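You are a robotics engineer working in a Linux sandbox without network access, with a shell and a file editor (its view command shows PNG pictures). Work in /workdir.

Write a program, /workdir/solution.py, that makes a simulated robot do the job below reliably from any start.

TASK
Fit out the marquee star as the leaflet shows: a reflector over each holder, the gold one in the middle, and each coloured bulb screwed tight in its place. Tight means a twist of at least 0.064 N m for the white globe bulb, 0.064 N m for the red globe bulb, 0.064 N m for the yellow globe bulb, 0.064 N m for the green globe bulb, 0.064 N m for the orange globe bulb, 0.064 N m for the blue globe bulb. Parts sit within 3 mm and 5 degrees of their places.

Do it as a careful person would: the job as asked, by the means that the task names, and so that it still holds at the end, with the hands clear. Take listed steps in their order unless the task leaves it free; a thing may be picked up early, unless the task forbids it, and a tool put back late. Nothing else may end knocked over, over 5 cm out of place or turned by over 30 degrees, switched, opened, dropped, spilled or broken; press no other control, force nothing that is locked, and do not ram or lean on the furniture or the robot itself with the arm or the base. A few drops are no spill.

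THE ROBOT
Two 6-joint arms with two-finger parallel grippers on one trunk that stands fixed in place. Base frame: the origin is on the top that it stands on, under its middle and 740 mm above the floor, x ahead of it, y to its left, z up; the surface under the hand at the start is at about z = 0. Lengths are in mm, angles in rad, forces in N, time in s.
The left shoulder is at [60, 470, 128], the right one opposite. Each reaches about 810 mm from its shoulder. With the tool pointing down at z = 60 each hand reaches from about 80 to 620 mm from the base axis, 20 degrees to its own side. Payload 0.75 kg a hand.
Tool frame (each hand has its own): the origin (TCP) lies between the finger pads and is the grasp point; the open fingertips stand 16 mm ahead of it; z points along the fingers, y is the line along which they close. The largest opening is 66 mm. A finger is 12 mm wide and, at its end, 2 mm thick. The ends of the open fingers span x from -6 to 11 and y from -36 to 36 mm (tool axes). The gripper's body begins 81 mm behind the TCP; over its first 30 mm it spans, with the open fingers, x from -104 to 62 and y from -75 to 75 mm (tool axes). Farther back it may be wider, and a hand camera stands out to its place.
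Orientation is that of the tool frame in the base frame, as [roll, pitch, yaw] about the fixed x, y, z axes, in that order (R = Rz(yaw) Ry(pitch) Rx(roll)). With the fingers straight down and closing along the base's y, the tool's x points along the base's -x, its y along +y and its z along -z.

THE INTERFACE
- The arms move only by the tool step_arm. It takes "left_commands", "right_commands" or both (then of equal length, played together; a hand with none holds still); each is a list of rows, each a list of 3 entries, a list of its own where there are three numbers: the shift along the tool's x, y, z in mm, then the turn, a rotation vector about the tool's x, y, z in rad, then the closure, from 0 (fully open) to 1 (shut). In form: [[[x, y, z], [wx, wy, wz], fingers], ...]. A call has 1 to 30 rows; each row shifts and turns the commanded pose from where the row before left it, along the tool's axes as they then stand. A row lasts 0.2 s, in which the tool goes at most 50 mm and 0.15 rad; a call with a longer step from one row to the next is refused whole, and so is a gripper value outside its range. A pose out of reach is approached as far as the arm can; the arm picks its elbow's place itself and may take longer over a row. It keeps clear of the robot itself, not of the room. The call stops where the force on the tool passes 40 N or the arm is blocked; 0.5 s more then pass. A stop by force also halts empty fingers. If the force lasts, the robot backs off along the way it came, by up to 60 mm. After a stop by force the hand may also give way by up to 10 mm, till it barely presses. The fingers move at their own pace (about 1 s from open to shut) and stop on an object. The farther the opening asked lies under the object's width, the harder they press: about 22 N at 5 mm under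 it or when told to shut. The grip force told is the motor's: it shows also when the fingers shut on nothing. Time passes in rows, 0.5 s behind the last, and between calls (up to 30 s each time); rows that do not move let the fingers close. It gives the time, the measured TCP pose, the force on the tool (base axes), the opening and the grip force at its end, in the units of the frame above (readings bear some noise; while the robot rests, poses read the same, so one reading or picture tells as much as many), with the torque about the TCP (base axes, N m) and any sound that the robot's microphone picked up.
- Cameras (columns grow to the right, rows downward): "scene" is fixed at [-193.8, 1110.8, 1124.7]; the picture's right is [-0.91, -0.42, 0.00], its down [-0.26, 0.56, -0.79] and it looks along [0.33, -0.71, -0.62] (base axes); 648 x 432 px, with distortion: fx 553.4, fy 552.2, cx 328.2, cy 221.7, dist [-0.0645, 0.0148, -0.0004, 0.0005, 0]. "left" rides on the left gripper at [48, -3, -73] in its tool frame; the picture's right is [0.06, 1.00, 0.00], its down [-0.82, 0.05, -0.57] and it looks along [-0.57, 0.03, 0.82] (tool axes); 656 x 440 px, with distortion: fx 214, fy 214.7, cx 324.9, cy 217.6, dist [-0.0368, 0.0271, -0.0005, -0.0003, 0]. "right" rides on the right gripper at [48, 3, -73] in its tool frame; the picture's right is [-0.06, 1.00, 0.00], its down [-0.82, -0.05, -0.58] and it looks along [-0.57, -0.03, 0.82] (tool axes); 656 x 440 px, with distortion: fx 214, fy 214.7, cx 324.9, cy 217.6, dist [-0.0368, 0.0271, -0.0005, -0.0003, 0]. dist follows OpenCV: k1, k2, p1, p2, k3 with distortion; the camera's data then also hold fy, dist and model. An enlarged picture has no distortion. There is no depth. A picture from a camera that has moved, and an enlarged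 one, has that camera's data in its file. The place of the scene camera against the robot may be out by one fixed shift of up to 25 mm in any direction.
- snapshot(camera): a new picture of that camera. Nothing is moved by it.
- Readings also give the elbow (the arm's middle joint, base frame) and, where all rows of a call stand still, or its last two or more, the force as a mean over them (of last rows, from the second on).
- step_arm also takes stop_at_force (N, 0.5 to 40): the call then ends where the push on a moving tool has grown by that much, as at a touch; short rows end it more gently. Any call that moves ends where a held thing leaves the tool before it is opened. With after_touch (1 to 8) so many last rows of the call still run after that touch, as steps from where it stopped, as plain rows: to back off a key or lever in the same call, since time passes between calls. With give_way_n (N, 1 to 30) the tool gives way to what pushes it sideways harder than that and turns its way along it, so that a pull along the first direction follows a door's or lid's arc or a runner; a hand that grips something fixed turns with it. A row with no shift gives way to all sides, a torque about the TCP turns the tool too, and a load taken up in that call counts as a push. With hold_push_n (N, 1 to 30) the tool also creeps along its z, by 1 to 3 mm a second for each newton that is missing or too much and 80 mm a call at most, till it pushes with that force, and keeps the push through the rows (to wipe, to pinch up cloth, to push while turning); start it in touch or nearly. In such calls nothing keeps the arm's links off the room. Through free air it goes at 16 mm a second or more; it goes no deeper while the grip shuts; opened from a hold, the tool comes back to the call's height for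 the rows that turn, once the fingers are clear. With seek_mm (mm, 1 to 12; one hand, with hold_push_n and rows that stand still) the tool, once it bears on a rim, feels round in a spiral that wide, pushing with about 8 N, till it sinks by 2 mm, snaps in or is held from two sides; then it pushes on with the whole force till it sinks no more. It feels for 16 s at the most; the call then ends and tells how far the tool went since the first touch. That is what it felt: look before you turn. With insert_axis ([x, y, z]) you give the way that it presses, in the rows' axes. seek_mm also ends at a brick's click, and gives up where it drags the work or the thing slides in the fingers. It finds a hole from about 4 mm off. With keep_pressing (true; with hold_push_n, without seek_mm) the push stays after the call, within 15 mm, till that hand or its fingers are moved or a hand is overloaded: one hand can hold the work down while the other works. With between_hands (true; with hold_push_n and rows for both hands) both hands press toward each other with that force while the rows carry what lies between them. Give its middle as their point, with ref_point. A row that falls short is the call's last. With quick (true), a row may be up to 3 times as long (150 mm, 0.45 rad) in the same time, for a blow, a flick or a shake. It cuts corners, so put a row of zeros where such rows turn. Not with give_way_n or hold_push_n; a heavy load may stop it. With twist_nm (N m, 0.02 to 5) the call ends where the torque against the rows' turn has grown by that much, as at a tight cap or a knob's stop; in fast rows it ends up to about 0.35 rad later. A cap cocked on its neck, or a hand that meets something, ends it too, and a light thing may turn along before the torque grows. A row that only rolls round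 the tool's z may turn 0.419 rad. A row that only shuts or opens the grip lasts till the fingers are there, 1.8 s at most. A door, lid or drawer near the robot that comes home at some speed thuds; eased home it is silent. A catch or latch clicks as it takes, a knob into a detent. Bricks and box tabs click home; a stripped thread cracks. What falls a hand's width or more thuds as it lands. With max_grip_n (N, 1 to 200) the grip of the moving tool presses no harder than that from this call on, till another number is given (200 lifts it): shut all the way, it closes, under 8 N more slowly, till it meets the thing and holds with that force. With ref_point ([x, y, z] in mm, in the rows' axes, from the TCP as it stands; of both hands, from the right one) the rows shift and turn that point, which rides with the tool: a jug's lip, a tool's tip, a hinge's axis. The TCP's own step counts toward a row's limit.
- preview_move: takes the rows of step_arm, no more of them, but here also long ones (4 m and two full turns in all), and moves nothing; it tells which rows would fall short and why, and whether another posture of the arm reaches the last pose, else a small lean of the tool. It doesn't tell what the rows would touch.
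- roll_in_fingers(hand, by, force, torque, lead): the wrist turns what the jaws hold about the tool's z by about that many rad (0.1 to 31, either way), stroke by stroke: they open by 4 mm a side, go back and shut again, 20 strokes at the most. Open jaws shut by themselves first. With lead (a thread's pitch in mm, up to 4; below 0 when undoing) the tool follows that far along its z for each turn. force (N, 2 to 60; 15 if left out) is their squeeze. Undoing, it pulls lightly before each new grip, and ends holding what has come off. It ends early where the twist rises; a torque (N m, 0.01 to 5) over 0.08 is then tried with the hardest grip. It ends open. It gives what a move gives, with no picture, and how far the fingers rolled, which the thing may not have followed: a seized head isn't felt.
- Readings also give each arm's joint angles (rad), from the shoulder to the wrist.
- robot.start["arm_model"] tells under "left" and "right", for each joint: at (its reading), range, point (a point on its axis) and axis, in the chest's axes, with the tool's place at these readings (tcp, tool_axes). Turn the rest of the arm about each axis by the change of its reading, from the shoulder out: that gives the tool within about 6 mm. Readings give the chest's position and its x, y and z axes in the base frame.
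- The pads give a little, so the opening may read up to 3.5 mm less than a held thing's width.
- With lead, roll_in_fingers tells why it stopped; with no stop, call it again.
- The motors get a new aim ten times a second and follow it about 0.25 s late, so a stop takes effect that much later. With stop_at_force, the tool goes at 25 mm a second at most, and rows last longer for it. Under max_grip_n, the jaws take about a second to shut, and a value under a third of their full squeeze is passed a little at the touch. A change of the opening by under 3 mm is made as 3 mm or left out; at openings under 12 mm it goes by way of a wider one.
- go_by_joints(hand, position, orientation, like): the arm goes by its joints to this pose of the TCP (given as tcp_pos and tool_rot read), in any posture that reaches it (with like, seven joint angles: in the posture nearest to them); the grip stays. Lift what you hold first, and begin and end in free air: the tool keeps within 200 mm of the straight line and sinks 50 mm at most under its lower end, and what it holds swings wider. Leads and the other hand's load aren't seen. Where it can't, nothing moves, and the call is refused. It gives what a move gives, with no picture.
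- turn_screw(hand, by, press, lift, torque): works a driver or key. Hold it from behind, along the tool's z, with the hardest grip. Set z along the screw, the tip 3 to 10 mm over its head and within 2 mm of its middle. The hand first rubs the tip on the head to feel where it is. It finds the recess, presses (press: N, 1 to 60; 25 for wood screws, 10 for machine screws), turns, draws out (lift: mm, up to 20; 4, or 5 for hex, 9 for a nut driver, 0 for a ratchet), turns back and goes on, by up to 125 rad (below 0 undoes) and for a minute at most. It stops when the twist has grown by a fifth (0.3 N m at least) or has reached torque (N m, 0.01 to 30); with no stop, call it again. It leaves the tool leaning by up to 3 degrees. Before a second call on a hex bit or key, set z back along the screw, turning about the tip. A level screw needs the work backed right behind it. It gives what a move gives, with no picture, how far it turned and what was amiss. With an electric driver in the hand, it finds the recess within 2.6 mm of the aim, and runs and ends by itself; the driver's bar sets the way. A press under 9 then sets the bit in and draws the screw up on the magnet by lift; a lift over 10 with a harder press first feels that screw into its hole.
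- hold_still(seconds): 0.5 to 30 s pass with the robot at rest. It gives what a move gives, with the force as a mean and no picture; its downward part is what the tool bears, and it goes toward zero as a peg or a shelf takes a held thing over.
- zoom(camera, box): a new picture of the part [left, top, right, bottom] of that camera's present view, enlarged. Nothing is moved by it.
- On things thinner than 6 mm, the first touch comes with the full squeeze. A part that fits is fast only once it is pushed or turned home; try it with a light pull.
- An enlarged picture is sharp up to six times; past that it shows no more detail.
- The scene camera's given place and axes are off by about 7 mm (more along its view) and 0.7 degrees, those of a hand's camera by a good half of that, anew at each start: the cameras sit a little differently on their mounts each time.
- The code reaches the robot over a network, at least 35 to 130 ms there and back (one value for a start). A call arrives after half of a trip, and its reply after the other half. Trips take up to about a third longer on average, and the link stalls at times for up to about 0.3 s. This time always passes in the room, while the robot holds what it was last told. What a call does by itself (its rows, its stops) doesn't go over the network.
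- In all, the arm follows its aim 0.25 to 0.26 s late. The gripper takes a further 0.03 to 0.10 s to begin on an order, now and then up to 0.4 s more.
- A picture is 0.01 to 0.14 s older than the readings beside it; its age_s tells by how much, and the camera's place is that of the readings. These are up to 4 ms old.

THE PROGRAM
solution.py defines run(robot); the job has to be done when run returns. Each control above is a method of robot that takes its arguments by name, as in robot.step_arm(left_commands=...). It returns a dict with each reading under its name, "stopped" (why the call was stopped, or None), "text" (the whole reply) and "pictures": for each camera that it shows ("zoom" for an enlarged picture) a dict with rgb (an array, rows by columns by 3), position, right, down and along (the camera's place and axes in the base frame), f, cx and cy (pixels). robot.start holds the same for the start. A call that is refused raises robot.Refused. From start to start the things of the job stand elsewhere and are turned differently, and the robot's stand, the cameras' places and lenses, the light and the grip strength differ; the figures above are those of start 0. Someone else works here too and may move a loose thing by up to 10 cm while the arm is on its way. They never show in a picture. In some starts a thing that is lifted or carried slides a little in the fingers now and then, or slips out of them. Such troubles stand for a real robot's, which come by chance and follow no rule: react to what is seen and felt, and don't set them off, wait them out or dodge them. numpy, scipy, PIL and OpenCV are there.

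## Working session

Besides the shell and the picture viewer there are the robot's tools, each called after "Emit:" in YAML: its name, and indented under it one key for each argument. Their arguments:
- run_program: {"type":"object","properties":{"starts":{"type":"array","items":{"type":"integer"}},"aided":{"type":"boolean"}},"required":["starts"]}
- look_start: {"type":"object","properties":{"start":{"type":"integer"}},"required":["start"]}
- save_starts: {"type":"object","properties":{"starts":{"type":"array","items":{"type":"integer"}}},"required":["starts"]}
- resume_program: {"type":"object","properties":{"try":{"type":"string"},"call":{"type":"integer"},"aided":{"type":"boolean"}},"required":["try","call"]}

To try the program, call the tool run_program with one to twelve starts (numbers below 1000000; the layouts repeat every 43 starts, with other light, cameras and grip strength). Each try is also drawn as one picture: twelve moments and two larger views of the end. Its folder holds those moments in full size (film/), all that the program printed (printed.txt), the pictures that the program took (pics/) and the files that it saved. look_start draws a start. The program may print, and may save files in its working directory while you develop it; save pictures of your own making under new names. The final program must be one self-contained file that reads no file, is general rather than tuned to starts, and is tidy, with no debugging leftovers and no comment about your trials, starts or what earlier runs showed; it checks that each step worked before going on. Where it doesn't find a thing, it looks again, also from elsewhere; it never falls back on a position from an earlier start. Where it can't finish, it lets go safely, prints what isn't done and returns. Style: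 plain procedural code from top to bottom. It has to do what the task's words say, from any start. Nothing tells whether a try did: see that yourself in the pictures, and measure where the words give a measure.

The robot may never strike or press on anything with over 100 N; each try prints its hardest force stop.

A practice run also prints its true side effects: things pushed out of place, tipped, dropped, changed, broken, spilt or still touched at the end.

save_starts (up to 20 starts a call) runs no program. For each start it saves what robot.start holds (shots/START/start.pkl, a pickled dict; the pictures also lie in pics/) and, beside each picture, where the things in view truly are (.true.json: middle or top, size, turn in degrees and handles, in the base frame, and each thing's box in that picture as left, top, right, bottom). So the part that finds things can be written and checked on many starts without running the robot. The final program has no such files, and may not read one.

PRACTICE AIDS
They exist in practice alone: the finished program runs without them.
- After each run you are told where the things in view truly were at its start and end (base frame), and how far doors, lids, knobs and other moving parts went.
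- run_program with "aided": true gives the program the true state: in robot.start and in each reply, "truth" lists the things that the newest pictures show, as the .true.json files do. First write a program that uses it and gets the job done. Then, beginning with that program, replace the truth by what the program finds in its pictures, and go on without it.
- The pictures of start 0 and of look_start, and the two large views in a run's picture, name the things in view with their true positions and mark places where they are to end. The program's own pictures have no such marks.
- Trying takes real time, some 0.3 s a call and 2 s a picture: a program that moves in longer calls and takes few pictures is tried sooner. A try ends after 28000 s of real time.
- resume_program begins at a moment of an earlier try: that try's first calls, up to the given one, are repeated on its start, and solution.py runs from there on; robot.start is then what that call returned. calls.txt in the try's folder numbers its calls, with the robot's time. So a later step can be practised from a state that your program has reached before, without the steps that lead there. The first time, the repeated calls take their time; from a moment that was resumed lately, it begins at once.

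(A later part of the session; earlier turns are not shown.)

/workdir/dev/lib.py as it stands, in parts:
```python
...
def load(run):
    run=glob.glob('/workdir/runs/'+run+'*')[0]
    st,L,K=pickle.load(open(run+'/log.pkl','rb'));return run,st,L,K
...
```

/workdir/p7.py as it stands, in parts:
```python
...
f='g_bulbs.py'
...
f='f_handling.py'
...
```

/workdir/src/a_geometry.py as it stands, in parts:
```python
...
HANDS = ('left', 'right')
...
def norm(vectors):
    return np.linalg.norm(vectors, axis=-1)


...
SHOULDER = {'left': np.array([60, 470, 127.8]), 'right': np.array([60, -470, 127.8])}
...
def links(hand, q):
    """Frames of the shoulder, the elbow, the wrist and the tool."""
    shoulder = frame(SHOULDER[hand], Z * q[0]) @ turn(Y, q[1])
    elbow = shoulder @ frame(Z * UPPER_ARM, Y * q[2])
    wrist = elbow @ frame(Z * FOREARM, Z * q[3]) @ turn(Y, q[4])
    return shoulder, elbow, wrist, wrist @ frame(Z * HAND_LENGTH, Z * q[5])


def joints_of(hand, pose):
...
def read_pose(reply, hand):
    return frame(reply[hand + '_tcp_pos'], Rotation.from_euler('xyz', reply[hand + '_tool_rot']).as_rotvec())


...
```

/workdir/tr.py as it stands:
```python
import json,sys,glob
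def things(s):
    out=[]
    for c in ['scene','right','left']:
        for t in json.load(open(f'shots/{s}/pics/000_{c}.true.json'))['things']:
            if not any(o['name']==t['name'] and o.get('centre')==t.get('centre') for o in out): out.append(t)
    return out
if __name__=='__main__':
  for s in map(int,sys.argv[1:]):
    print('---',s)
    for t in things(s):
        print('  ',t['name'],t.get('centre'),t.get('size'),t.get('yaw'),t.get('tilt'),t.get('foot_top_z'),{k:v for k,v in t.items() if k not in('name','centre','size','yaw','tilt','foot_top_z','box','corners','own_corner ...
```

```bash
cd /workdir && cat src/g_bulbs.py src/h_main.py; cat dev/common.py; cat dev/x1.py; cat build.sh res.sh; cat dev/lib.py
```

```text
# ---------------------------------------------------------------- the bulbs

def bulb_grip(angle, side):
    """The fingers take a bulb by its globe, its cap that far from their direction and that far round from the camera."""
    return frame([1.5, 0, 3]) @ swing(Z, -heading(side * DEG) * np.sin(angle * DEG) - Z * np.cos(angle * DEG))


# With the first grips the camera sees the cap go into a holder; the others only serve to lay a bulb down better.
FITTING_GRIPS = [(abs(angle - 34) / 40 + abs(side) / 50, bulb_grip(angle, side))
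                 for side in (0, 25, -25) for angle in (34, 39, 28, 43)]
TURNING_GRIPS = [(abs(angle - 75) / 100 + abs(side) / 150, bulb_grip(angle, side))
                 for side in (0, 22, -22, 42, -42, 180, 158, -158, 138, -138) for angle in (75, 60, 90, 105, 45, 120, 135)]
LYING_TILT = 64 * DEG
# The wrist's angles at the start and the end of a screwing stroke.
STROKE_START, STROKE_END = -2.8, 2.8
# The twist that has to show on a tight bulb (N m): twice what is asked, as the wrist's friction shows in it too.
TWIST_TIGHT = 0.128


def view_globe(robot, hand, bulb, distance, facing=None, dip=0.0):
    """An enlarged picture of a bulb; takes over where its globe is."""
    place = bulb['pose'][:3, 3]
    pose = viewpoint(hand, place, distance, facing, dip)
    require(pose is not None, 'a bulb is out of sight')
    travel(robot, hand, pose)
    pictures = look(robot, hand, place, 55)
    centre = search_globe(pictures, bulb['colour'], place)
    kp('globe', pictures, bulb['colour'], place, centre)  # DEV
    if centre is None:
        forget(bulb)
    require(centre is not None, 'the bulb is no longer where it was')
    bulb['pose'] = frame(centre - place) @ bulb['pose']
    return pictures[1], centre


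def note_standing(bulb, centre):
    """Notes and tells whether a bulb, with its globe at this centre, stands in its holder."""
    holder = COLOURS.index(bulb['colour'])
    offset = offset_from(holder, frame(centre))
    say('globe on', offset)  # DEV
    standing = norm(offset[:2]) < 4.5 and BULB_HOME - 2.8 < offset[2] < CAP_END + 0.5
    bulb.update(pose=frame(centre), seat=frame(HOLDERS[holder] + Z * offset[2]) if standing else None)
    return standing


def examine_bulb(robot, bulb):
    """Finds how a bulb stands or lies, from above and from beside it."""
    hand = nearest_hand(bulb['pose'][:3, 3])
    use(robot, hand)
    views = [view_globe(robot, hand, bulb, 70)]
    centre = views[0][1]
    if note_standing(bulb, centre) or norm(carry(placed(BOARD), RACK_HOLES + Z * COLLAR_END) - centre).min() < 7:
        return
    axes, out = axes_between((48 if centre[2] < 40 else 8) * DEG, 150 * DEG), outward(hand, centre)
    bulb['pose'] = search_axis(*zip(*views), bulb['colour'], axes)[0]
    across = (np.arctan2(*bulb['pose'][1::-1, 2]) - out) % np.pi - np.pi / 2
    for facing in (across, across - np.copysign(1.2, across), across - np.copysign(2.4, across)):
        views.append(view_globe(robot, hand, bulb, 55, out + facing, 20 * DEG))
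        bulb['pose'], score = search_axis(*zip(*views), bulb['colour'], axes)
        say('lies', bulb['pose'][:3, 3], 'tilt %.0f way %.0f' % (tilt_of(bulb['pose']) / DEG, np.arctan2(*bulb['pose'][1::-1, 2]) / DEG), 'score %.0f' % score)  # DEV
        if score > 32:
            return


def plan_turning(hand, bulb):
    """The tool pose that lays the held bulb down best for a grip that fits it."""
    best = (np.inf, None)
    for number, place in enumerate(free_places(bulb)):
        for way in np.arange(0, 360, 15) * DEG:
            spot = frame(place + Z * GLOBE, Z * way)
            cost = number / 10 + min(3, *(cost + holding(hand, grip, spot @ turn(Y, LYING_TILT), OPENING['bulb'], [bulb], least=10)[0]
                                           for cost, grip in FITTING_GRIPS[:2]))
            for more_tilt in np.array([3, 20, 40]) * DEG:
                if cost + 3 * more_tilt < best[0]:
                    more, tool = holding(hand, bulb['grip'], spot @ turn(Y, LYING_TILT + more_tilt), RELEASE['bulb'], [bulb])
                    best = min(best, (cost + 3 * more_tilt + more, tool), key=lambda entry: entry[0])
        if best[0] < 1.6 + number / 5:
            break
    say('turning cost %.2f' % best[0], number)  # DEV
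    return best[1]


def is_fitting(bulb):
    """Whether the held bulb lies so in the fingers that the camera can guide its cap."""
    cap = -bulb['grip'][:3, 2]
    return bulb['stem_shows'] and cap[0] > 0.3 and cap[2] > 0.64


def set_in(robot, hand, holder):
    """Lowers the held bulb's cap into a holder; tells whether it is in."""
    bulb = arms[hand]['held']
    require(is_fitting(bulb), 'the bulb has turned in the fingers')
    line_up(robot, hand, holder, CAP_END)
    for _ in range(3):
        sink(robot, hand, tool_over(hand, holder, BULB_SET_IN - 2.5), carry(bulb['grip'], -Z * CAP_END))
        doubt_star(0.3)
        measure_held(robot, hand)
        globe, tip = offset_from(holder, bulb['pose']), offset_from(holder, bulb['pose'] @ frame(-Z * CAP_END))
        say('set in: globe', globe, 'tip', tip)  # DEV
        if norm(tip[:2]) > 2.5 or tilt_of(bulb['pose']) > 9 * DEG:
            return False
        if globe[2] < BULB_SET_IN + 1.3:
            return True
    return False


def insert_bulb(robot, bulb, holder):
    """Takes a bulb to its holder and leaves it standing there, laying it down first if its grip does not serve."""
    for _ in range(4):
        examine_bulb(robot, bulb)
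        if bulb['seat'] is not None:
            return
        hand = pick_up(robot, bulb, holder_pose(holder, BULB_SET_IN), FITTING_GRIPS, TURNING_GRIPS)
        if is_fitting(bulb) and carry_to(robot, hand, holder, CAP_END):
            break
        put_down(robot, hand, plan_turning(hand, bulb))
    else:
        raise RuntimeError('the bulb could not be taken by a grip that fits it')
    for _ in range(4):
        if set_in(robot, hand, holder):
            break
        lift_again(robot, hand)
    else:
        raise RuntimeError('the cap did not go into its holder')
    let_go(robot, hand)
    bulb['seat'] = frame(HOLDERS[holder] + Z * BULB_SET_IN)


def roll(robot, hand, angle, **options):
    """Turns the tool about its own axis; returns why it was stopped, or None."""
    arm = arms[hand]
    count = int(abs(angle) / 0.4) + 1
    rows = [[[0, 0, 0], [0, 0, angle / count], arm['closure']]] * count
    stopped = note(robot.step_arm(**{hand + '_commands': rows}, **options))['stopped']
    arm['aim'] = arm['aim'] + np.eye(6)[5] * angle
    if stopped:
        forget_aim(hand)
    return stopped


def twist_on(hand):
    """The torque that works against screwing in."""
    reply = arms[hand]['reply']
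    return -read_pose(reply, hand)[:3, 2] @ reply[hand + '_torque']


def screwing_pose(hand, centre, wrist):
    """The tool upright round a globe, with its last joint at this angle."""
    pose = tool_pose(centre + Z * 2, outward(hand, centre))
    return pose @ turn(Z, wrist - readings_for(hand, pose)[5])


def above_globe(hand, centre, wrist):
    """A pose over a globe, leaning a little so that the arm reaches it."""
    lean = swing(-Z, heading(outward(hand, centre)) * 0.15 - Z)
    return frame(centre + Z * 42) @ lean @ frame(-centre) @ screwing_pose(hand, centre, wrist)


def globe_height(robot, hand, bulb, holder):
    """How high the globe of a bulb that stands in a holder is over the holder's top."""
    picture = look(robot, hand, bulb['pose'][:3, 3], 32)[1]
    centre = find_globe(picture, bulb['colour'], bulb['pose'][:3, 3])
    kp('on', [picture], bulb['colour'], centre)  # DEV
    bulb['seat'] = None
    require(centre is not None and note_standing(bulb, centre), 'the bulb does not stand in its holder')
    return offset_from(holder, bulb['pose'])[2]


def tighten(robot, hand):
    """Turns on in small steps, so that the fingers never slip and drag the star; tells whether the twist rose to tight."""
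    twists = [TWIST_TIGHT]
    for _ in range(40):
        if arms[hand]['q'][5] > STROKE_END - 0.2:
            break
        roll(robot, hand, 0.25 if twists[0] < 0.45 * TWIST_TIGHT else 0.1)
        twists = [twist_on(hand)]
        while np.mean(twists) > 0.85 * TWIST_TIGHT and len(twists) < 5:
            note(robot.hold_still(seconds=0.5))
            twists.append(twist_on(hand))
        say('creep %.2f' % arms[hand]['q'][5], np.array(twists)) if len(twists) > 1 else 0  # DEV
        if np.mean(twists) > TWIST_TIGHT:
            say('twist %.2f' % np.mean(twists))  # DEV
            return True
    return False


def stroke(robot, hand, holder, height):
    """Grips the globe, turns it on and lets go; tells whether it got tight. A cap that binds early is turned back."""
    arm, tight = arms[hand], False
    goal = screwing_pose(hand, holder_pose(holder, height)[:3, 3], arm['q'][5])
    settle(robot, hand, goal, Z * 2, 1.0)
    rep(hand, 'settled', goal, Z * 2)  # DEV
    set_grip(robot, hand, 0, max_grip_n=13)
    require(grips_it(hand, 'bulb'), 'the fingers did not close on the bulb')
    sink(robot, hand, raised(true_pose(hand), -2.5), Z * 2)
    if height < BULB_HOME + 2.8:
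        tight = tighten(robot, hand)
    elif roll(robot, hand, STROKE_END - arm['q'][5], twist_nm=TWIST_TIGHT):
        roll(robot, hand, max(STROKE_START - arm['q'][5], -2.0))
    rep(hand, 'stroke')  # DEV
    set_grip(robot, hand, RELEASE['bulb'])
    doubt_star(0.7)
    return tight


def screw_in(robot, bulb, holder):
    """Screws a bulb home stroke by stroke, until the twist has risen and the globe is all the way down."""
    centre = holder_pose(holder, BULB_SET_IN)[:3, 3]
    hand = max(HANDS, key=lambda hand: readings_for(hand, screwing_pose(hand, centre, 0))[2])
    use(robot, hand)
    set_grip(robot, hand, RELEASE['bulb'])
    travel(robot, hand, above_globe(hand, centre, STROKE_START))
    height = globe_height(robot, hand, bulb, holder)
    slide(robot, hand, screwing_pose(hand, holder_pose(holder, height + 2)[:3, 3], STROKE_START))
    for _ in range(10):
        height = globe_height(robot, hand, bulb, holder)
        if stroke(robot, hand, holder, height) and globe_height(robot, hand, bulb, holder) < BULB_HOME + 2:
            bulb['tight'] = True
            break
        roll(robot, hand, STROKE_START - arms[hand]['q'][5])
    slide(robot, hand, above_globe(hand, bulb['pose'][:3, 3], arms[hand]['q'][5]))
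    require(bulb.get('tight'), 'the bulb did not get tight')


def bulb_in(holder):
    return next((bulb for bulb in parts('bulb', COLOURS[holder]) if bulb['seat'] is not None), None)


def is_tight(holder):
    return bulb_in(holder) is not None and bulb_in(holder).get('tight', False)


def fit_bulb(robot, holder):
    if bulb_in(holder) is None:
        bulb = loose_parts(robot, 'bulb', COLOURS[holder])[0]
        covered = any(norm(offset_from(holder, other['pose'])) < 55 for other in parts('bulb'))
        if not covered and not inspect_holder(robot, holder):
            forget(reflector_on(holder))
            raise RuntimeError('the reflector has left its holder')
        insert_bulb(robot, bulb, holder)
    screw_in(robot, bulb_in(holder), holder)


# ---------------------------------------------------------------- the job

ROUNDS = 5


def free_hand(robot, hand):
    """After a trouble: lays down what the hand still holds, or opens it, and takes it up."""
    arm = arms[hand]
    thing = arm['held']
    if thing is not None:
        set_grip(robot, hand, 0)
        if grips_it(hand, thing['kind']):
            slide(robot, hand, raised(true_pose(hand), 20))
            plan = plan_laying_flat if thing['kind'] == 'reflector' else plan_turning
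            put_down(robot, hand, plan(hand, thing))
            return
        forget(thing)
        arm['held'] = None
        set_grip(robot, hand, OPENING[thing['kind']])
    elif arm['closure'] > 0.5:
        set_grip(robot, hand, RELEASE['bulb'])
    height = true_pose(hand)[2, 3]
    if height < 125:
        slide(robot, hand, raised(true_pose(hand), min(130 - height, 50)))


def attempt(robot, step, *arguments):
    """Runs a step; after a trouble it frees the hands. Tells whether the step went through."""
    try:
        say('===', step.__name__, *arguments)  # DEV
        step(robot, *arguments)
        return True
    except (RuntimeError, robot.Refused) as trouble:
        print('%s: %s' % (step.__name__, trouble))  # FINAL
        say('TROUBLE', step.__name__, trouble)  # DEV
    for hand in HANDS:
        for _ in range(3):
            try:
                free_hand(robot, hand)
                break
            except (RuntimeError, robot.Refused) as trouble:
                print('free_hand: %s' % trouble)  # FINAL
                say('TROUBLE free_hand', trouble)  # DEV
    return False


def bulb_order(holder):
    """The middle bulb first, while there is room round it; then those that stand highest."""
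    return holder > 0, -max([bulb['pose'][2, 3] for bulb in parts('bulb', COLOURS[holder])], default=0)


def run(robot):
    wake_arms(robot)
    if attempt(robot, get_bearings):
        for round_ in range(ROUNDS):
            for holder in (0, 5, 1, 4, 2, 3):
                for _ in range(2):
                    if reflector_on(holder) is None:
                        attempt(robot, fit_reflector, holder)
                        checkpoint('%d' % len(_LOG))  # DEV
            if round_ < 2 and sum(map(is_seated, things)) < len(HOLDERS):
                continue
            for holder in sorted(range(len(HOLDERS)), key=bulb_order):
                for _ in range(2):
                    if reflector_on(holder) is not None and not is_tight(holder):
                        attempt(robot, fit_bulb, holder)
                        checkpoint('%d' % len(_LOG))  # DEV
    for hand in HANDS:
        attempt(robot, park, hand)
    for holder, colour in enumerate(COLOURS):
        if reflector_on(holder) is None:
            print('Not done: the reflector for the %s bulb.' % colour)
        if not is_tight(holder):
            print('Not done: the %s bulb.' % colour)

def kp(tag,P,*a): keep(tag,[{k:v for k,v in p.items() if k in('hand','q','width','zoom','f','centre','dist','pose','call')} for p in P],{h:arms[h]['mount'] for h in HANDS},belief['mean'].copy(),*a)
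_as_picture=as_picture
def as_picture(*a,**k):
    p=_as_picture(*a,**k);p['call']=len(_LOG)-1;return p
def dev_truth(robot):
    T=robot.start['truth'];s=[t for t in T if t['name']=='marquee star'][0]
    M=placed(STAR)@frame(-(np.array(s['centre'])-[23.6,0,0])*[1,1,0])
    return [(t['name'].split()[0],'bulb' if 'bulb' in t['name'] else 'reflector',carry(M,t['centre']),t['tilt']) for t in T if 'bulb' in t['name'] or 'reflector' in t['name']]
def rep(hand,tag,goal=None,pt=(0,0,0)):
    r=arms[hand]['reply'];say(tag,'tcp',carry(true_pose(hand),pt),'miss',miss(hand,goal,pt) if goal is not None else '','F',np.array(r[hand+'_ft_force']),'T',np.array(r[hand+'_torque']),'w',r[hand+'_grip_width'],r[hand+'_grasp_force'],r.get('sound',''))
def watch(robot,hand,pt,tag,radius=35):
    P=look(robot,hand,pt,radius);kp(tag,P);say('watch',tag,P[1]['call'])
def tru(r,name):
    return [(t['centre'],t['yaw'],t['tilt']) for t in r.get('truth',[]) if t['name'].startswith(name)]
import copy as _copy
def kl(p): keep('look',[{k:v for k,v in p.items() if k in('hand','q','width','zoom','f','centre','dist','pose','call')}],{h:arms[h]['mount'] for h in HANDS},belief['mean'].copy(),belief['cov'].copy(),_copy.deepcopy(things))

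ROUNDS = 2
#!/bin/bash
# build.sh files... -> solution.py (dev build with harness)
cat "$@" dev/harness.py | grep -v '# FINAL$' > solution.py
python3 -m py_compile solution.py
#!/bin/bash
# res.sh RUN CALL [extra] : dev build that resumes from a checkpoint
cat > dev/_res.py <<EOT

def wake_arms(robot):
    resume(robot,'$1/cp_$2')
    for h in HANDS: arms[h].setdefault('adrift', False)
def get_bearings(robot): pass
EOT
./mk.sh dev/_res.py $3
import sys,pickle,glob,os
for f in sorted(glob.glob('/workdir/src/*.py')): exec(compile(open(f).read(),f,'exec'))
np.set_printoptions(precision=2,suppress=True,linewidth=220)
def load(run):
    run=glob.glob('/workdir/runs/'+run+'*')[0]
    st,L,K=pickle.load(open(run+'/log.pkl','rb'));return run,st,L,K
def data_of(run,L,i):
    k,p=list(L[i][2]['pictures'].items())[0]
    F=sorted((f for f in glob.glob(run+'/pics/*.png') if '/000_' not in f),key=lambda f:int(os.path.basename(f).split('_')[0]))
    f=F[-sum(len(l[2].get('pictures') or ()) for l in L[i:])];assert k in f,(f,k)
    return dict(p,rgb=cv2.imread(f)[...,::-1].copy())
def grid(ims,cols,out='/workdir/pics/m.png',scale=1):
    h=max(i.shape[0] for i in ims);w=max(i.shape[1] for i in ims);rows=-(-len(ims)//cols)
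    W=np.zeros((h*rows,w*cols,3),np.uint8)
    for k,i in enumerate(ims): W[h*(k//cols):h*(k//cols)+i.shape[0],w*(k%cols):w*(k%cols)+i.shape[1]]=i
    cv2.imwrite(out,cv2.resize(W,None,fx=scale,fy=scale,interpolation=cv2.INTER_AREA)[...,::-1])
def dots(im,px,col=(0,255,0),r=1):
    for u in px.reshape(-1,2):
        if np.isfinite(u).all() and abs(u).max()<3000: cv2.circle(im,(int(u[0]*16),int(u[1]*16)),int(16*r),col,-1,cv2.LINE_AA,4)
    return im
def img(p): return np.ascontiguousarray(np.clip(p['rgb'],0,255).astype(np.uint8))
class Fake:
    def __init__(s,st): s.start=st
    def go_by_joints(s,**k): return s.start
def restore(run,L,k):
    """k = keep record from kp -> pictures"""
    for h in HANDS: arms[h]['mount']=k[3][h]
    belief['mean']=k[4].copy();P=[]
    for m in k[2]:
        p=as_picture(data_of(run,L,m['call']),m['hand'],m['zoom']);p.update(m);P.append(p)
    return P
def show(p,kind=None,pose=None,crop=None):
    im=img(p)
    if pose is not None:
        for _,_,px in outline(kind,pose,p): dots(im,px)
    return im
def say(*a): pass
def kp(*a): pass
def rep(*a): pass
def from_cp(path):
    b,a,t,extra=pickle.load(open(glob.glob('/workdir/runs/'+path+'.pkl')[0],'rb'));belief.update(b);arms.update(a);things[:]=t
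def kl(*a): pass
def restore_look(run,L,K,call):
    k=[k for k in K if k[1]=='look' and k[2][0]['call']==call][0]
    p=restore(run,L,k)[0];belief['cov']=k[5].copy();things[:]=k[6];return p
def show_marks(p,k=1):
    im=cv2.resize(np.clip(255*(p['rgb']/255)**.7,0,255).astype(np.uint8),None,fx=k,fy=k,interpolation=cv2.INTER_CUBIC)
    for sh,(kind,c) in zip(masked_for(p),landmarks(p['pose'][:3,3],belief['mean'])):
        px=project(p,c).reshape(-1,2)
        if len(px): dots(im,(px[in_view(sh,px)]+.5)*k-.5,r=.5*k)
    return im
for _h in HANDS: arms.setdefault(_h,{"q":np.zeros(6),"width":66.0})
def unpack(p):
    return dict(p,rgb=cv2.GaussianBlur(cv2.imdecode(p['rgb'],1).astype(np.float32),(0,0),0.6+0.1*p['zoom'])+1,clear=cv2.imdecode(p['clear'],0))
def stem_crop(p,poses,name,half=110,k=2):
    im=np.clip(255*(p['rgb']/255)**.6,0,255).astype(np.uint8);c=np.nan_to_num(project(p,carry(poses[0],-Z*28)),nan=300)
    M=np.float32([[k,0,k*(half-c[0])+.5],[0,k,k*(half*.8-c[1])+.5]]);im=cv2.warpAffine(im,M,(2*k*half,int(1.6*k*half)),flags=cv2.INTER_CUBIC)
    for pose,col in zip(poses,((0,255,0),(255,0,255))):
        for _,_,px in outline('bulb',pose,p): dots(im,px*k+M[:,2],col,1.6)
    cv2.putText(im,name,(4,im.shape[0]-6),0,.8,(0,255,255),2);return im
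```

```bash
cd /workdir && cat dev/harness.py; cat sm.py; cat t54.py; grep -h "creep\|twist\|globe on" runs/024_start23/printed.txt | head -90
```

```text
import pickle as _pickle, time as _time, traceback as _tb
np.set_printoptions(precision=2, suppress=True, linewidth=220)
_OUT = open('out.txt', 'w')
_LOG = []
_KEEP = []
def say(*a):
    print('[%d %.0f]' % (len(_LOG), arms['left']['reply']['time'] if arms.get('left', {}).get('reply') else 0), *a, file=_OUT, flush=True)
def keep(*a): _KEEP.append((len(_LOG),) + a)
def checkpoint(name, extra=None):
    slim = {h: {k: ({a: b for a, b in v.items() if a != 'pictures'} if k == 'reply' else v) for k, v in arms[h].items()} for h in arms}
    _pickle.dump((belief, slim, things, extra), open('cp_%s.pkl' % name, 'wb')); say('CHECKPOINT', name, 'after call', len(_LOG))
def resume(robot, path):
    b, a, t, extra = _pickle.load(open('/workdir/runs/' + path + '.pkl', 'rb'))
    belief.update(b); arms.update(a); things[:] = t
    return extra
class _Rec:
    def __init__(s, r): s._r = r; s.start = r.start; s.Refused = r.Refused
    def __getattr__(s, name):
        def call(**kw):
            r = getattr(s._r, name)(**kw)
            slim = dict(r)
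            if r.get('pictures'): slim['pictures'] = {k: {a: b for a, b in p.items() if a != 'rgb'} for k, p in r['pictures'].items()}
            _LOG.append((name, kw, slim, {h: np.array(arms[h].get('aim', np.zeros(6))) for h in arms}))
            if r.get('stopped'): say('STOPPED', name, r['stopped'])
            return r
        return call
_run = run
def run(robot):
    try: _run(_Rec(robot))
    except Exception: say(_tb.format_exc()); print('CRASH', _tb.format_exc()[-300:])
    _pickle.dump((robot.start, _LOG, _KEEP), open('log.pkl', 'wb'))
import sys,glob,re
for f in sorted(glob.glob('/workdir/runs/%s*/out.txt'%sys.argv[1])):
    L=open(f).read().splitlines();print('---',f.split('/')[-2],L[-1][:12], 'twists',' '.join(re.search(r'twist (\S+)',l)[1] for l in L if '] twist' in l))
    last=''
    for l in L:
        if '===' in l: last=l.split('=== ')[1]
        if 'TROUBLE' in l or 'Error' in l or ('STOPPED' in l and 'torque grew' not in l): print('  ',last,'|',l[:190])
    p=open(f.replace('out.txt','printed.txt')).read()
    if 'Not done' in p: print('   ',' '.join(l for l in p.splitlines() if 'Not done' in l))
exec(open('dev/lib.py').read())
from scipy.optimize import minimize
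import re
O=pickle.load(open('runs/025_start1/prev.pkl','rb'));print(pickle.load(open('runs/025_start1/log.pkl','rb'))[0]['arm_model']['right']['range'])
h='right';ok=np.array(['every' in t for q,t in O]);Q=np.array([q for q,t in O])
short=np.array([float(re.search(r'short by (\S+) mm',t)[1]) if not 'every' in t else 0 for q,t in O])
T=np.array([links(h,q)[3] for q in Q]);W=np.array([links(h,q)[2][:3,3] for q in Q])
P=np.array([carry(t,GRIPPER_BODY) for t in T])
def rad(p): return norm((p-SHOULDER[h])[...,:2])
def report(name,f):
    o=np.argsort(f);err=np.array([(ok[f<t].sum()+(~ok)[f>=t].sum()) for t in f[o]]);print(name,'best thr %.1f'%f[o][err.argmin()],'errors',err.min(),'max bad %.1f'%f[~ok].max(),'min ok %.1f'%f[ok].min())
def segd(P,a,b):
    t=np.clip(((P-a)*(b-a)).sum(-1)/((b-a)**2).sum(-1),0,1);return norm(P-a-t[...,None]*(b-a))
S=SHOULDER[h];E=np.array([carry(links(h,q-[0,.197,0,0,0,0])[0],Z*300) for q in Q])
def pts(L): return np.einsum('nij,kj->nki',T[:,:3,:3],np.array(L,float))+T[:,None,:3,3]
for y in (30,50,75):
  for z in (-40,-70,-100):
    p=pts([[0,y,z],[0,-y,z]]);report('col rail %d %d'%(y,z),segd(p,S*[1,1,0],S).min(1))
from scipy.special import expit
def model(x):
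    r=pts([[x[0],x[1],x[2]],[x[0],-x[1],x[2]]]);c=pts([[x[3],0,x[4]]]);w=pts([[0,0,x[5]]])
    col=lambda p:segd(p,S*[1,1,0],S*[1,1,0]+Z*x[9]).min(1)
    return np.min([col(r)-x[6],col(c)-x[7],col(w)-x[8]],0)
best=None
for s in range(6):
    x0=np.array([0,60,-70,50,-70,-130,120,120,120,150])+np.random.default_rng(s).normal(0,15,10)
    r=minimize(lambda x:np.logaddexp(0,-model(x)*(2*ok-1)/4).sum(),x0,method='Powell')
    print(r.x.round(),'%.1f'%r.fun,((model(r.x)>0)!=ok).sum())
```

```bash
cd /workdir && ls runs | tail -20; grep -h "creep\|twist\|globe on" runs/024_start*/out.txt | head -150
```

```text
017_start5
018_start5
019_start17
019_start5
020_start14
020_start17
020_start5
021_start17
022_start0
022_start14
022_start17
022_start23
022_start4
022_start5
023_start4
024_start0
024_start14
024_start23
024_start6
025_start1
[254 321] globe on [  -2.49 -392.53  -30.79]
[277 354] globe on [  17.11 -442.81  -30.73]
[318 401] globe on [ 0.26  0.25 33.94]
[321 403] globe on [ 0.35  0.46 32.88]
[331 416] globe on [ 0.37  0.31 30.95]
[338 427] globe on [ 0.32  0.12 28.5 ]
[345 437] globe on [ 0.39  0.17 26.38]
[361 452] creep -0.91 [0.11 0.14 0.07 0.12 0.1 ]
[366 458] creep -0.81 [0.14 0.16 0.15 0.12 0.15]
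[366 458] twist 0.14
[369 459] globe on [ 0.18 -0.49 25.72]
[378 474] globe on [ 180.23 -264.91    0.21]
[410 511] globe on [-0.1   0.16 33.55]
[413 513] globe on [-0.03  0.04 33.18]
[421 524] globe on [-0.03 -0.01 30.6 ]
[428 535] globe on [ 0.02  0.06 28.33]
[436 547] globe on [-0.02  0.05 25.86]
[452 562] creep -0.74 [0.11 0.11 0.09]
[457 567] creep -0.64 [0.23 0.2  0.22 0.16 0.12]
[457 567] twist 0.19
[460 569] globe on [-0.5   0.33 25.45]
[468 579] globe on [ -95.62 -172.81  -18.86]
[489 609] globe on [-117.82 -158.48  -19.98]
[526 654] globe on [ 0.17  0.37 32.93]
[529 656] globe on [ 0.09 -0.08 31.99]
[536 666] globe on [ 0.34  0.17 30.06]
[543 677] globe on [ 0.33  0.22 27.82]
[552 690] globe on [ 0.34  0.1  25.55]
[567 704] creep -0.86 [0.13 0.16 0.08 0.12 0.1 ]
[572 709] creep -0.77 [0.14 0.12 0.13 0.11 0.13]
[577 714] creep -0.66 [0.19 0.23 0.16 0.13 0.08]
[577 714] twist 0.16
[580 716] globe on [-0.02 -0.14 25.34]
[589 730] globe on [ 109.92 -435.85  -19.82]
[610 757] globe on [  85.06 -529.03  -29.9 ]
[643 800] globe on [ 0.88  0.3  33.04]
[646 801] globe on [ 0.12  0.01 32.49]
[655 814] globe on [ 0.1  -0.   30.14]
[662 825] globe on [ 0.16  0.   27.78]
[696 856] globe on [ 0.24 -0.1  25.63]
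[713 872] creep -0.83 [0.12 0.11 0.07]
[718 878] creep -0.74 [0.12 0.14 0.12 0.16 0.13]
[718 878] twist 0.14
[721 880] globe on [-0.45  0.1  25.12]
[729 890] globe on [ 234.74 -257.58  -21.16]
[760 936] globe on [ 0.09  0.34 33.18]
[763 938] globe on [ 0.01  0.29 32.59]
[770 949] globe on [ 0.04  0.49 30.01]
[779 961] globe on [ 0.05  0.6  27.86]
[786 973] globe on [ 0.12  0.69 25.83]
[800 986] creep -0.83 [0.13 0.09]
[805 991] creep -0.73 [0.17 0.08 0.1  0.11 0.06]
[810 997] creep -0.65 [0.32 0.22 0.19 0.18 0.2 ]
[810 997] twist 0.22
[813 998] globe on [-0.04 -0.11 25.08]
[820 1005] globe on [-159.83 -312.98  -32.39]
[833 1022] globe on [-159.62 -313.1   -32.67]
[845 1039] globe on [-159.84 -313.35  -33.11]
[857 1056] globe on [-159.4  -313.01  -34.07]
[219 258] globe on [  18.77 -318.93   -0.24]
[255 302] globe on [ 0.59  0.27 34.64]
[258 304] globe on [ 0.83  0.27 33.29]
[268 318] globe on [ 0.97  0.14 30.76]
[276 330] globe on [ 0.77  0.46 28.49]
[288 345] globe on [ 0.88  0.33 26.4 ]
[308 364] creep -0.85 [0.13 0.16 0.14 0.12 0.09]
[313 369] creep -0.75 [0.15 0.18 0.18 0.13 0.14]
[313 369] twist 0.16
[316 370] globe on [ 0.53  0.19 25.41]
[323 378] globe on [ -60.84 -214.7    -0.36]
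[370 423] globe on [ 0.1   0.27 32.87]
[373 425] globe on [ 0.52  0.06 32.67]
[382 439] globe on [ 0.36 -0.05 30.02]
[394 455] globe on [ 0.54  0.06 28.44]
[402 468] globe on [ 0.61  0.2  26.16]
[420 485] creep -0.64 [0.12 0.17 0.1  0.15 0.13]
[420 485] twist 0.13
[423 487] globe on [ 0.26 -0.25 24.89]
[430 493] globe on [  -6.9  -165.33   -1.64]
[460 524] globe on [-0.01  0.31 32.57]
[463 526] globe on [ 0.07 -0.12 31.48]
[473 540] globe on [ 0.02  0.29 29.27]
[491 560] globe on [ 0.2  -0.11 27.26]
[525 591] globe on [-0.01 -0.06 24.71]
[541 607] creep -0.76 [0.14 0.11 0.11 0.13 0.13]
[543 608] creep -0.66 [0.13 0.09]
[545 610] creep -0.56 [0.12 0.08]
[550 616] creep -0.46 [0.23 0.2  0.18 0.14 0.17]
[550 616] twist 0.18
[553 618] globe on [ 0.06  0.02 24.74]
[562 632] globe on [ 138.16 -429.74  -20.12]
[583 669] globe on [ 100.98 -346.37  -20.28]
[604 697] globe on [ 103.08 -345.16  -19.83]
[641 742] globe on [ 0.18  0.1  32.44]
[644 744] globe on [ 0.4  -0.21 32.49]
[653 756] globe on [ 0.38 -0.1  30.08]
[661 768] globe on [ 0.35 -0.16 27.95]
[670 781] globe on [ 0.32 -0.1  25.53]
[682 794] creep -0.85 [0.11 0.06]
[687 799] creep -0.76 [0.14 0.12 0.1  0.09 0.08]
[692 804] creep -0.65 [0.15 0.16 0.08 0.1  0.07]
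[697 809] creep -0.57 [0.36 0.36 0.36 0.27 0.32]
[697 809] twist 0.34
[700 810] globe on [-0.05  0.19 24.98]
[708 823] globe on [ 252.61 -220.1   -21.81]
[748 1034] globe on [ -21.98 -332.08  -31.96]
[834 1207] globe on [ -20.95 -330.89  -32.7 ]
[855 1301] globe on [ -21.65 -330.22  -32.47]
[876 1397] globe on [ -21.46 -330.42  -33.17]
[910 1517] globe on [ -46.75 -464.13   94.61]
[229 297] globe on [  88.17 -498.71  -31.32]
[280 347] globe on [ 0.19  0.16 33.73]
[283 349] globe on [ 0.38  0.1  33.46]
[292 362] globe on [ 0.36  0.39 30.97]
[300 374] globe on [ 0.41  0.27 28.72]
[309 387] globe on [ 0.45  0.38 26.57]
[326 405] creep -0.76 [0.13 0.12 0.11 0.14 0.11]
[331 410] creep -0.66 [0.17 0.13 0.15 0.14 0.17]
[331 410] twist 0.15
[334 411] globe on [ 0.1  -0.24 25.51]
[341 419] globe on [ -59.31 -214.26   -0.58]
[366 452] globe on [ 0.2  -0.14 32.22]
[369 455] globe on [ 0.4  -0.2  32.45]
[378 468] globe on [ 0.56  0.08 30.34]
[388 482] globe on [ 0.5  -0.01 28.16]
[396 494] globe on [ 0.38 -0.   26.03]
[410 508] creep -0.96 [0.11 0.1 ]
[415 514] creep -0.86 [0.15 0.14 0.13 0.12 0.15]
[415 514] twist 0.14
[418 515] globe on [ 0.09 -0.33 25.04]
[425 522] globe on [ 169.98 -184.81  -20.8 ]
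[446 564] globe on [ 144.79 -311.62  -19.87]
[467 591] globe on [ 140.56 -316.71  -19.78]
[499 630] globe on [ 0.31  0.16 33.52]
[502 632] globe on [ 0.14  0.14 32.33]
[512 646] globe on [ 0.33  0.25 30.32]
[521 659] globe on [ 0.34  0.14 27.91]
[530 672] globe on [ 0.37  0.04 25.69]
[547 689] creep -0.87 [0.12 0.09]
[553 696] creep -0.67 [0.23 0.27 0.28 0.22 0.23]
[553 696] twist 0.25
[556 697] globe on [ 0.15 -0.38 25.54]
[563 704] globe on [ 230.67 -194.65  -21.93]
[585 758] globe on [ 194.61 -208.98  -20.55]
[606 787] globe on [ 196.75 -216.86  -20.3 ]
[643 834] globe on [ 0.32 -0.29 33.26]
[646 836] globe on [ 0.06 -0.35 32.13]
[653 848] globe on [ 0.61 -0.35 29.91]
[662 861] globe on [ 0.19 -0.23 27.94]
[671 874] globe on [ 0.11 -0.21 25.52]
```

```bash
cd /workdir && ls runs/024_start23 | head -30; tail -5 runs/024_start23/calls.txt; cat runs/024_start23/printed.txt | tail; cat ctx.py cl.py ed.py
```

```text
calls.txt
cp_118.pkl
cp_145.pkl
cp_172.pkl
cp_200.pkl
cp_222.pkl
cp_335.pkl
cp_419.pkl
cp_44.pkl
cp_557.pkl
cp_692.pkl
cp_788.pkl
cp_89.pkl
cp_909.pkl
film
film.png
log.pkl
out.txt
pics
printed.txt
solution.py
907 1183.0 s snapshot
908 1183.2 s zoom
909 1184.8 s step_arm
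910 1185.7 s step_arm
911 1188.2 s step_arm
import sys,glob,re
f=glob.glob('/workdir/runs/%s*/out.txt'%sys.argv[1])[0];a,b=int(sys.argv[2]),int(sys.argv[3]);skip=sys.argv[4] if len(sys.argv)>4 else ' look '
for l in open(f):
    m=re.match(r'\[(\d+) ',l)
    if m and a<=int(m[1])<=b and not re.search(skip,l): print(l.rstrip()[:150])
exec(open('dev/lib.py').read())
# cl.py RUN a b : raw calls
run,st,L,K=load(sys.argv[1])
for i in range(int(sys.argv[2]),int(sys.argv[3])+1):
    n,kw,r,aim=L[i]
    h='left' if 'left_commands' in kw else 'right' if 'right_commands' in kw else None
    if h is None: continue
    rows=kw[h+'_commands'];q=joints_of(h,read_pose(r,h))
    print(i,h[0],len(rows),'pos',np.array(r[h+'_tcp_pos']),'q',q,'lead',np.round((aim[h]-q)*1e3).astype(int),'F',np.round(r[h+'_ft_force']).astype(int),'Tz',r[h+'_torque'][2],'w',r[h+'_grip_width'],(r['stopped'] or '')[30:70])
def sub(f,a,b):
    f='/workdir/src/'+f if '/' not in f else f
    s=open(f).read();assert s.count(a)==1,(f,a,s.count(a));open(f,'w').write(s.replace(a,b))
def between(f,a,b,new):
    f='/workdir/src/'+f if '/' not in f else f
    s=open(f).read();assert s.count(a)==1,(f,a,s.count(a));i=s.index(a);j=s.index(b,i+1) if b else len(s);open(f,'w').write(s[:i]+new+s[j:])
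```

```bash
cd /workdir && cat > t55.py <<'E'
exec(open('dev/lib.py').read())
import matplotlib
E
python3 t55.py; cat > t55.py <<'E'
exec(open('dev/lib.py').read())
for r in ('024_start0','024_start14','024_start23','024_start6'):
    run,st,L,K=load(r);seq=[]
    for i,(n,kw,rep_,aim) in enumerate(L):
        for h in HANDS:
            rows=kw.get(h+'_commands')
            if rows and len(rows)==1 and rows[0][2]==1 and abs(rows[0][1][2])in(0.25,0.1) :
                tw=-read_pose(rep_,h)[:3,2]@rep_[h+'_torque'];q=joints_of(h,read_pose(rep_,h))[5]
                j=i+1;T=[tw]
                while L[j][0]=='hold_still': T.append(-read_pose(L[j][2],h)[:3,2]@L[j][2][h+'_torque']);j+=1
                if seq and q<seq[-1][0]-0.5: print(r,' '.join('%.2f:%.0f(%.0f)'%s for s in seq[-9:]));seq=[]
                seq.append((q,100*np.mean(T),1000*(aim[h][5]+rows[0][1][2]-q)))
    print(r,' '.join('%.2f:%.0f(%.0f)'%s for s in seq[-9:]))
E
python3 t55.py
```

```text
024_start0 -2.21:1(6) -1.95:2(3) -1.71:3(9) -1.46:6(6) -1.35:6(5) -1.25:4(5) -1.00:9(4) -0.91:11(8) -0.81:14(12)
024_start0 -2.19:-0(10) -1.94:2(10) -1.69:3(6) -1.43:1(4) -1.19:3(9) -0.94:8(8) -0.84:10(8) -0.74:10(10) -0.65:19(18)
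024_start0 -2.21:3(4) -1.96:2(3) -1.71:0(4) -1.46:-0(8) -1.21:4(3) -0.97:9(12) -0.87:12(11) -0.77:13(13) -0.67:16(13)
024_start0 0.75:4(14) 1.00:3(14) 1.25:4(15) 1.50:1(14) 1.75:3(15) 2.00:4(10) 2.26:2(7) 2.51:5(7) 2.75:3(8)
024_start0 -2.44:2(12) -2.19:3(12) -1.93:0(4) -1.69:-0(9) -1.44:1(7) -1.19:2(7) -0.95:8(17) -0.84:10(10) -0.75:14(19)
024_start0 -2.19:3(6) -1.93:2(-1) -1.68:-0(-1) -1.44:3(3) -1.19:6(5) -1.09:4(1) -0.84:11(5) -0.74:10(8) -0.65:22(17)
024_start14 -2.44:-0(8) -2.20:2(10) -1.95:3(15) -1.70:5(13) -1.45:3(12) -1.20:3(10) -0.95:10(17) -0.85:13(16) -0.75:16(18)
024_start14 -2.19:3(6) -1.93:3(3) -1.69:-1(14) -1.44:2(7) -1.19:4(5) -0.94:6(9) -0.84:6(10) -0.74:7(12) -0.64:13(14)
024_start14 1.06:1(8) 1.30:4(16) 1.55:2(19) 1.81:-1(15) 2.06:6(14) 2.16:6(12) 2.26:3(9) 2.50:3(19) 2.76:2(10)
024_start14 -1.87:4(19) -1.61:3(17) -1.36:3(14) -1.11:4(12) -0.86:10(15) -0.76:13(15) -0.66:11(14) -0.56:10(17) -0.47:18(26)
024_start14 -1.95:-0(8) -1.70:1(5) -1.45:2(4) -1.20:-2(6) -0.96:7(15) -0.86:9(11) -0.76:11(17) -0.66:11(14) -0.58:34(32)
024_start23 -2.21:5(11) -1.97:5(13) -1.71:5(6) -1.46:8(8) -1.36:4(5) -1.11:5(11) -0.87:8(13) -0.77:12(13) -0.67:15(14)
024_start23 -2.71:3(8) -2.46:6(9) -2.21:2(7) -1.96:-0(9) -1.70:6(6) -1.45:4(4) -1.21:3(11) -0.96:10(15) -0.86:14(15)
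024_start23 -2.21:5(8) -1.97:0(15) -1.72:5(16) -1.47:2(16) -1.21:2(13) -0.97:9(21) -0.87:10(17) -0.77:10(22) -0.67:25(22)
024_start23 -2.51:3(13) -2.26:1(8) -2.01:5(11) -1.76:4(12) -1.52:6(15) -1.26:1(10) -1.02:6(16) -0.91:10(11) -0.82:13(19)
024_start23 -2.70:2(10) -2.45:2(11) -2.20:3(9) -1.94:3(1) -1.70:2(9) -1.45:4(11) -1.20:5(7) -0.96:6(15) -0.71:14(17)
024_start23 -1.86:4(12) -1.61:3(16) -1.36:2(16) -1.11:9(16) -1.01:9(15) -0.91:10(14) -0.81:12(20) -0.71:12(17) -0.63:31(32)
024_start6 -1.95:2(8) -1.70:3(9) -1.45:1(10) -1.20:4(8) -0.94:3(2) -0.70:7(8) -0.60:11(6) -0.50:12(12) -0.41:28(21)
024_start6 0.79:0(8) 1.05:4(6) 1.30:1(4) 1.55:4(6) 1.80:2(8) 2.04:2(9) 2.30:3(6) 2.55:2(7) 2.80:2(7)
024_start6 -2.45:4(6) -2.20:5(7) -1.95:4(9) -1.71:7(13) -1.60:3(7) -1.35:1(7) -1.11:3(11) -0.86:13(15) -0.76:13(11)
024_start6 -2.69:-1(8) -2.44:1(12) -2.19:1(12) -1.95:4(18) -1.70:2(16) -1.45:4(13) -1.20:3(15) -0.95:10(20) -0.85:15(19)
024_start6 -2.46:4(16) -2.21:4(16) -1.96:2(15) -1.71:3(20) -1.46:4(21) -1.21:1(20) -0.97:10(25) -0.87:11(23) -0.77:13(25)
024_start6 -2.45:1(6) -2.21:5(9) -1.95:4(4) -1.70:5(4) -1.46:5(8) -1.21:4(8) -0.97:10(19) -0.86:10(9) -0.76:14(16)Traceback (most recent call last):
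  File "/workdir/t55.py", line 2, in <module>
    import matplotlib
ModuleNotFoundError: No module named 'matplotlib'
```

```bash
cd /workdir && cat > t56.py <<'E'
import pickle,glob,collections,re
C=collections.Counter()
for f in sorted(glob.glob('runs/0[12]*/log.pkl')):
    try: st,L,K=pickle.load(open(f,'rb'))
    except Exception as e: print(f,e);continue
    for i,l in enumerate(L):
        r=l[2]
        if r.get('sound'): C[(f[5:16],str(r['sound'])[:60])]+=1
        m=re.search(r'(?i)(crack|thud|click)',r.get('text',''))
        if m: C[(f[5:16],m[1])]+=1
for k,v in C.items(): print(k,v)
print(L[-1][2].keys())
E
python3 t56.py
```

```text
dict_keys(['stopped', 'text', 'every row is in reach', 'pictures'])
```

```bash
cd /workdir && cat > t57.py <<'E'
exec(open('dev/lib.py').read())
import re,collections
O=pickle.load(open('runs/025_start1/prev.pkl','rb'))
C=collections.Counter(re.sub(r'[-\d.]+','#',t) for q,t in O)
for k,v in C.items(): print(v,k[:400])
h='right';ok=np.array(['every' in t for q,t in O]);Q=np.array([q for q,t in O])
short=np.array([float(re.search(r'short by (\S+) mm',t)[1]) if not 'every' in t else 0 for q,t in O])
T=np.array([links(h,q)[3] for q in Q]);S=SHOULDER[h]
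def segd(P,a,b):
    t=np.clip(((P-a)*(b-a)).sum(-1)/((b-a)**2).sum(-1),0,1);return norm(P-a-t[...,None]*(b-a))
def pts(L): return np.einsum('nij,kj->nki',T[:,:3,:3],np.array(L,float))+T[:,None,:3,3]
col=lambda p:segd(p,S*[1,1,0],S*[1,1,0]+Z*35).min(1)
a=col(pts([[0,0,-126]]))-196;b=col(pts([[8,42,-8],[8,-42,-8]]))-126;m=np.minimum(a,b)
for i in np.argsort(-m):
    if (m[i]>0)!=ok[i]: print(ok[i],'a %.0f b %.0f short %.0f'%(a[i],b[i],short[i]),Q[i],T[i,:3,3]-S*[1,1,0])
E
python3 t57.py; cat t53.py
```

```text
275 every row is in reach
38 right hand would fall short: row #, # (row #: the arm would meet the robot's body; short by # mm and # rad; no clear posture reaches the last pose from here)
11 right hand would fall short: row #, # (row #: the arm would meet the robot's body; short by # mm and # rad; no clear posture reaches the last pose from here; it does with the tool turned by [#, #, #] rad about the base axes)
31 right hand would fall short: row # (row #: the arm would meet the robot's body; short by # mm and # rad; no clear posture reaches the last pose from here)
64 right hand would fall short: row # (row #: the arm would meet the robot's body; short by # mm and # rad; no clear posture reaches the last pose from here; it does with the tool turned by [#, #, #] rad about the base axes)
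1 right hand would fall short: row #, #, # (row #: the arm would meet the robot's body; short by # mm and # rad; no clear posture reaches the last pose from here)
False a 10 b 16 short 23 [ 0.74 -0.11  2.47  0.11  0.87  2.12] [108.19 122.2   22.  ]
False a 9 b 66 short 2 [ 1.34 -0.07  2.51 -0.9   1.13 -1.32] [169.36 105.4   65.  ]
False a 8 b 85 short 5 [-0.59 -0.44  2.61  0.56  0.61  2.7 ] [200.01 -60.86  65.  ]
False a 6 b 81 short 9 [-0.11 -0.19  2.57  0.19  0.45  2.57] [211.73  -7.38  22.  ]
False a 53 b 6 short 4 [ 0.97 -0.28  2.31 -0.21  1.37 -0.42] [110.84  88.23 100.  ]
False a 6 b 99 short 13 [ 0.16 -0.23  2.62 -0.64  0.33 -2.09] [231.59  -1.77  35.  ]
False a 5 b 18 short 15 [ 1.26 -0.21  2.53 -0.51  0.81  1.67] [118.06 139.74  35.  ]
False a 5 b 12 short 6 [ 0.6  -0.17  2.51 -0.04  0.79 -0.63] [142.24  89.64  22.  ]
False a 3 b 18 short 8 [ 0.92 -0.15  2.53 -0.65  0.87  2.6 ] [170.57  72.36  35.  ]
False a 2 b 15 short 9 [ 0.18 -0.08  2.52 -0.58  0.83 -0.76] [175.81 -49.67  22.  ]
True a -0 b 39 short 0 [ 1.69  0.2   2.47 -0.85  1.07 -0.97] [115.42 151.2   22.  ]
True a -1 b 51 short 0 [ 0.21 -0.54  2.65  0.95  1.07  0.91] [ 99.12 165.93 100.  ]
True a -1 b 24 short 0 [ 1.58 -0.34  2.57 -0.7   1.03  0.52] [107.88 137.13  65.  ]
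True a -3 b 55 short 0 [ 1.44 -0.28  2.6  -0.58  0.61  1.01] [ 86.76 177.92  35.  ]
True a 33 b -3 short 0 [ 1.09  0.17  2.28 -0.01  1.19  0.81] [ 69.56 130.04  22.  ]
True a -5 b 14 short 0 [ 1.87  0.22  2.44 -0.64  1.16  1.51] [ 72.21 139.42  22.  ]
True a -6 b 18 short 0 [ 0.27 -0.7   2.63  0.71  1.27 -1.66] [ 52.77 143.04 100.  ]
True a -6 b 17 short 0 [ 0.17 -0.13  2.54  0.76  1.22 -1.89] [ 81.26 145.48  65.  ]
True a -9 b 56 short 0 [-0.61 -0.3   2.64  0.99  0.94 -1.7 ] [197.42  27.45  65.  ]
True a -11 b 86 short 0 [ 0.54 -0.06  2.64 -1.22  0.65  1.51] [221.32  -1.17  22.  ]
True a -11 b -5 short 0 [ 0.37  0.07  2.48 -0.47  1.11  0.69] [129.31 -36.98  22.  ]
True a -16 b 5 short 0 [ 1.36 -0.26  2.57 -0.09  0.86  0.02] [ 41.64 130.68  22.  ]
True a -18 b 22 short 0 [ 0.06  0.03  2.57  0.84  1.07 -0.88] [106.56 136.56  35.  ]
True a -22 b 25 short 0 [ 1.47 -0.09  2.62 -0.89  0.97  0.78] [139.65 111.17  35.  ]
exec(open('dev/lib.py').read())
from tr import things as truth
import time
things=[]
from_cp('022_start4/cp_65');belief['mean'][:50]=0
for h in HANDS: arms[h]['q']=readings_for(h,lookout(h,230,330,30))
belief['mean'][STAR]=[352.3,-47,0];belief['mean'][BOARD]=[374,-47,0]
seen=set()
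for s in range(int(sys.argv[1]),int(sys.argv[2])):
    T=truth(s);st=[t for t in T if t['name']=='marquee star'][0]['centre'];d=np.array([376,-47,0])-np.array(st)*[1,1,0]
    B=[t for t in T if 'bulb' in t['name']]
    for t in B:
        if t['tilt']<20: continue
        things[:]=[];[note_seated(h) for h in range(6)]
        things+= [{'kind':'bulb','pose':frame(np.array(o['centre'])+d+Z*4),'seat':None} for o in B if o is not t]
        res='';t0=time.time()
        for way in range(0,360,45):
            ax=heading(np.array(way*DEG))*np.sin(t['tilt']*DEG)+Z*np.cos(t['tilt']*DEG)
            b={'kind':'bulb','pose':frame(np.array(t['centre'])+d+8*ax)@swing(Z,ax),'seat':None}
            if scene_distance(b['pose'][:3,3][None])[0]<15 or scene_distance(carry(b['pose'],-Z*32)[None])[0]<1: res+='.';continue
            res+='T' if plan_grasp(b,TURNING_GRIPS)[1] else 'c' if plan_grasp(b,TURNING_GRIPS,None,True)[1] else 'X'
        if 'X' in res or 'c' in res or 'T' not in res: print(s,t['name'][0],np.array(t['centre'])+d,t['tilt'],res,'%.0fs'%(time.time()-t0),flush=True)
```

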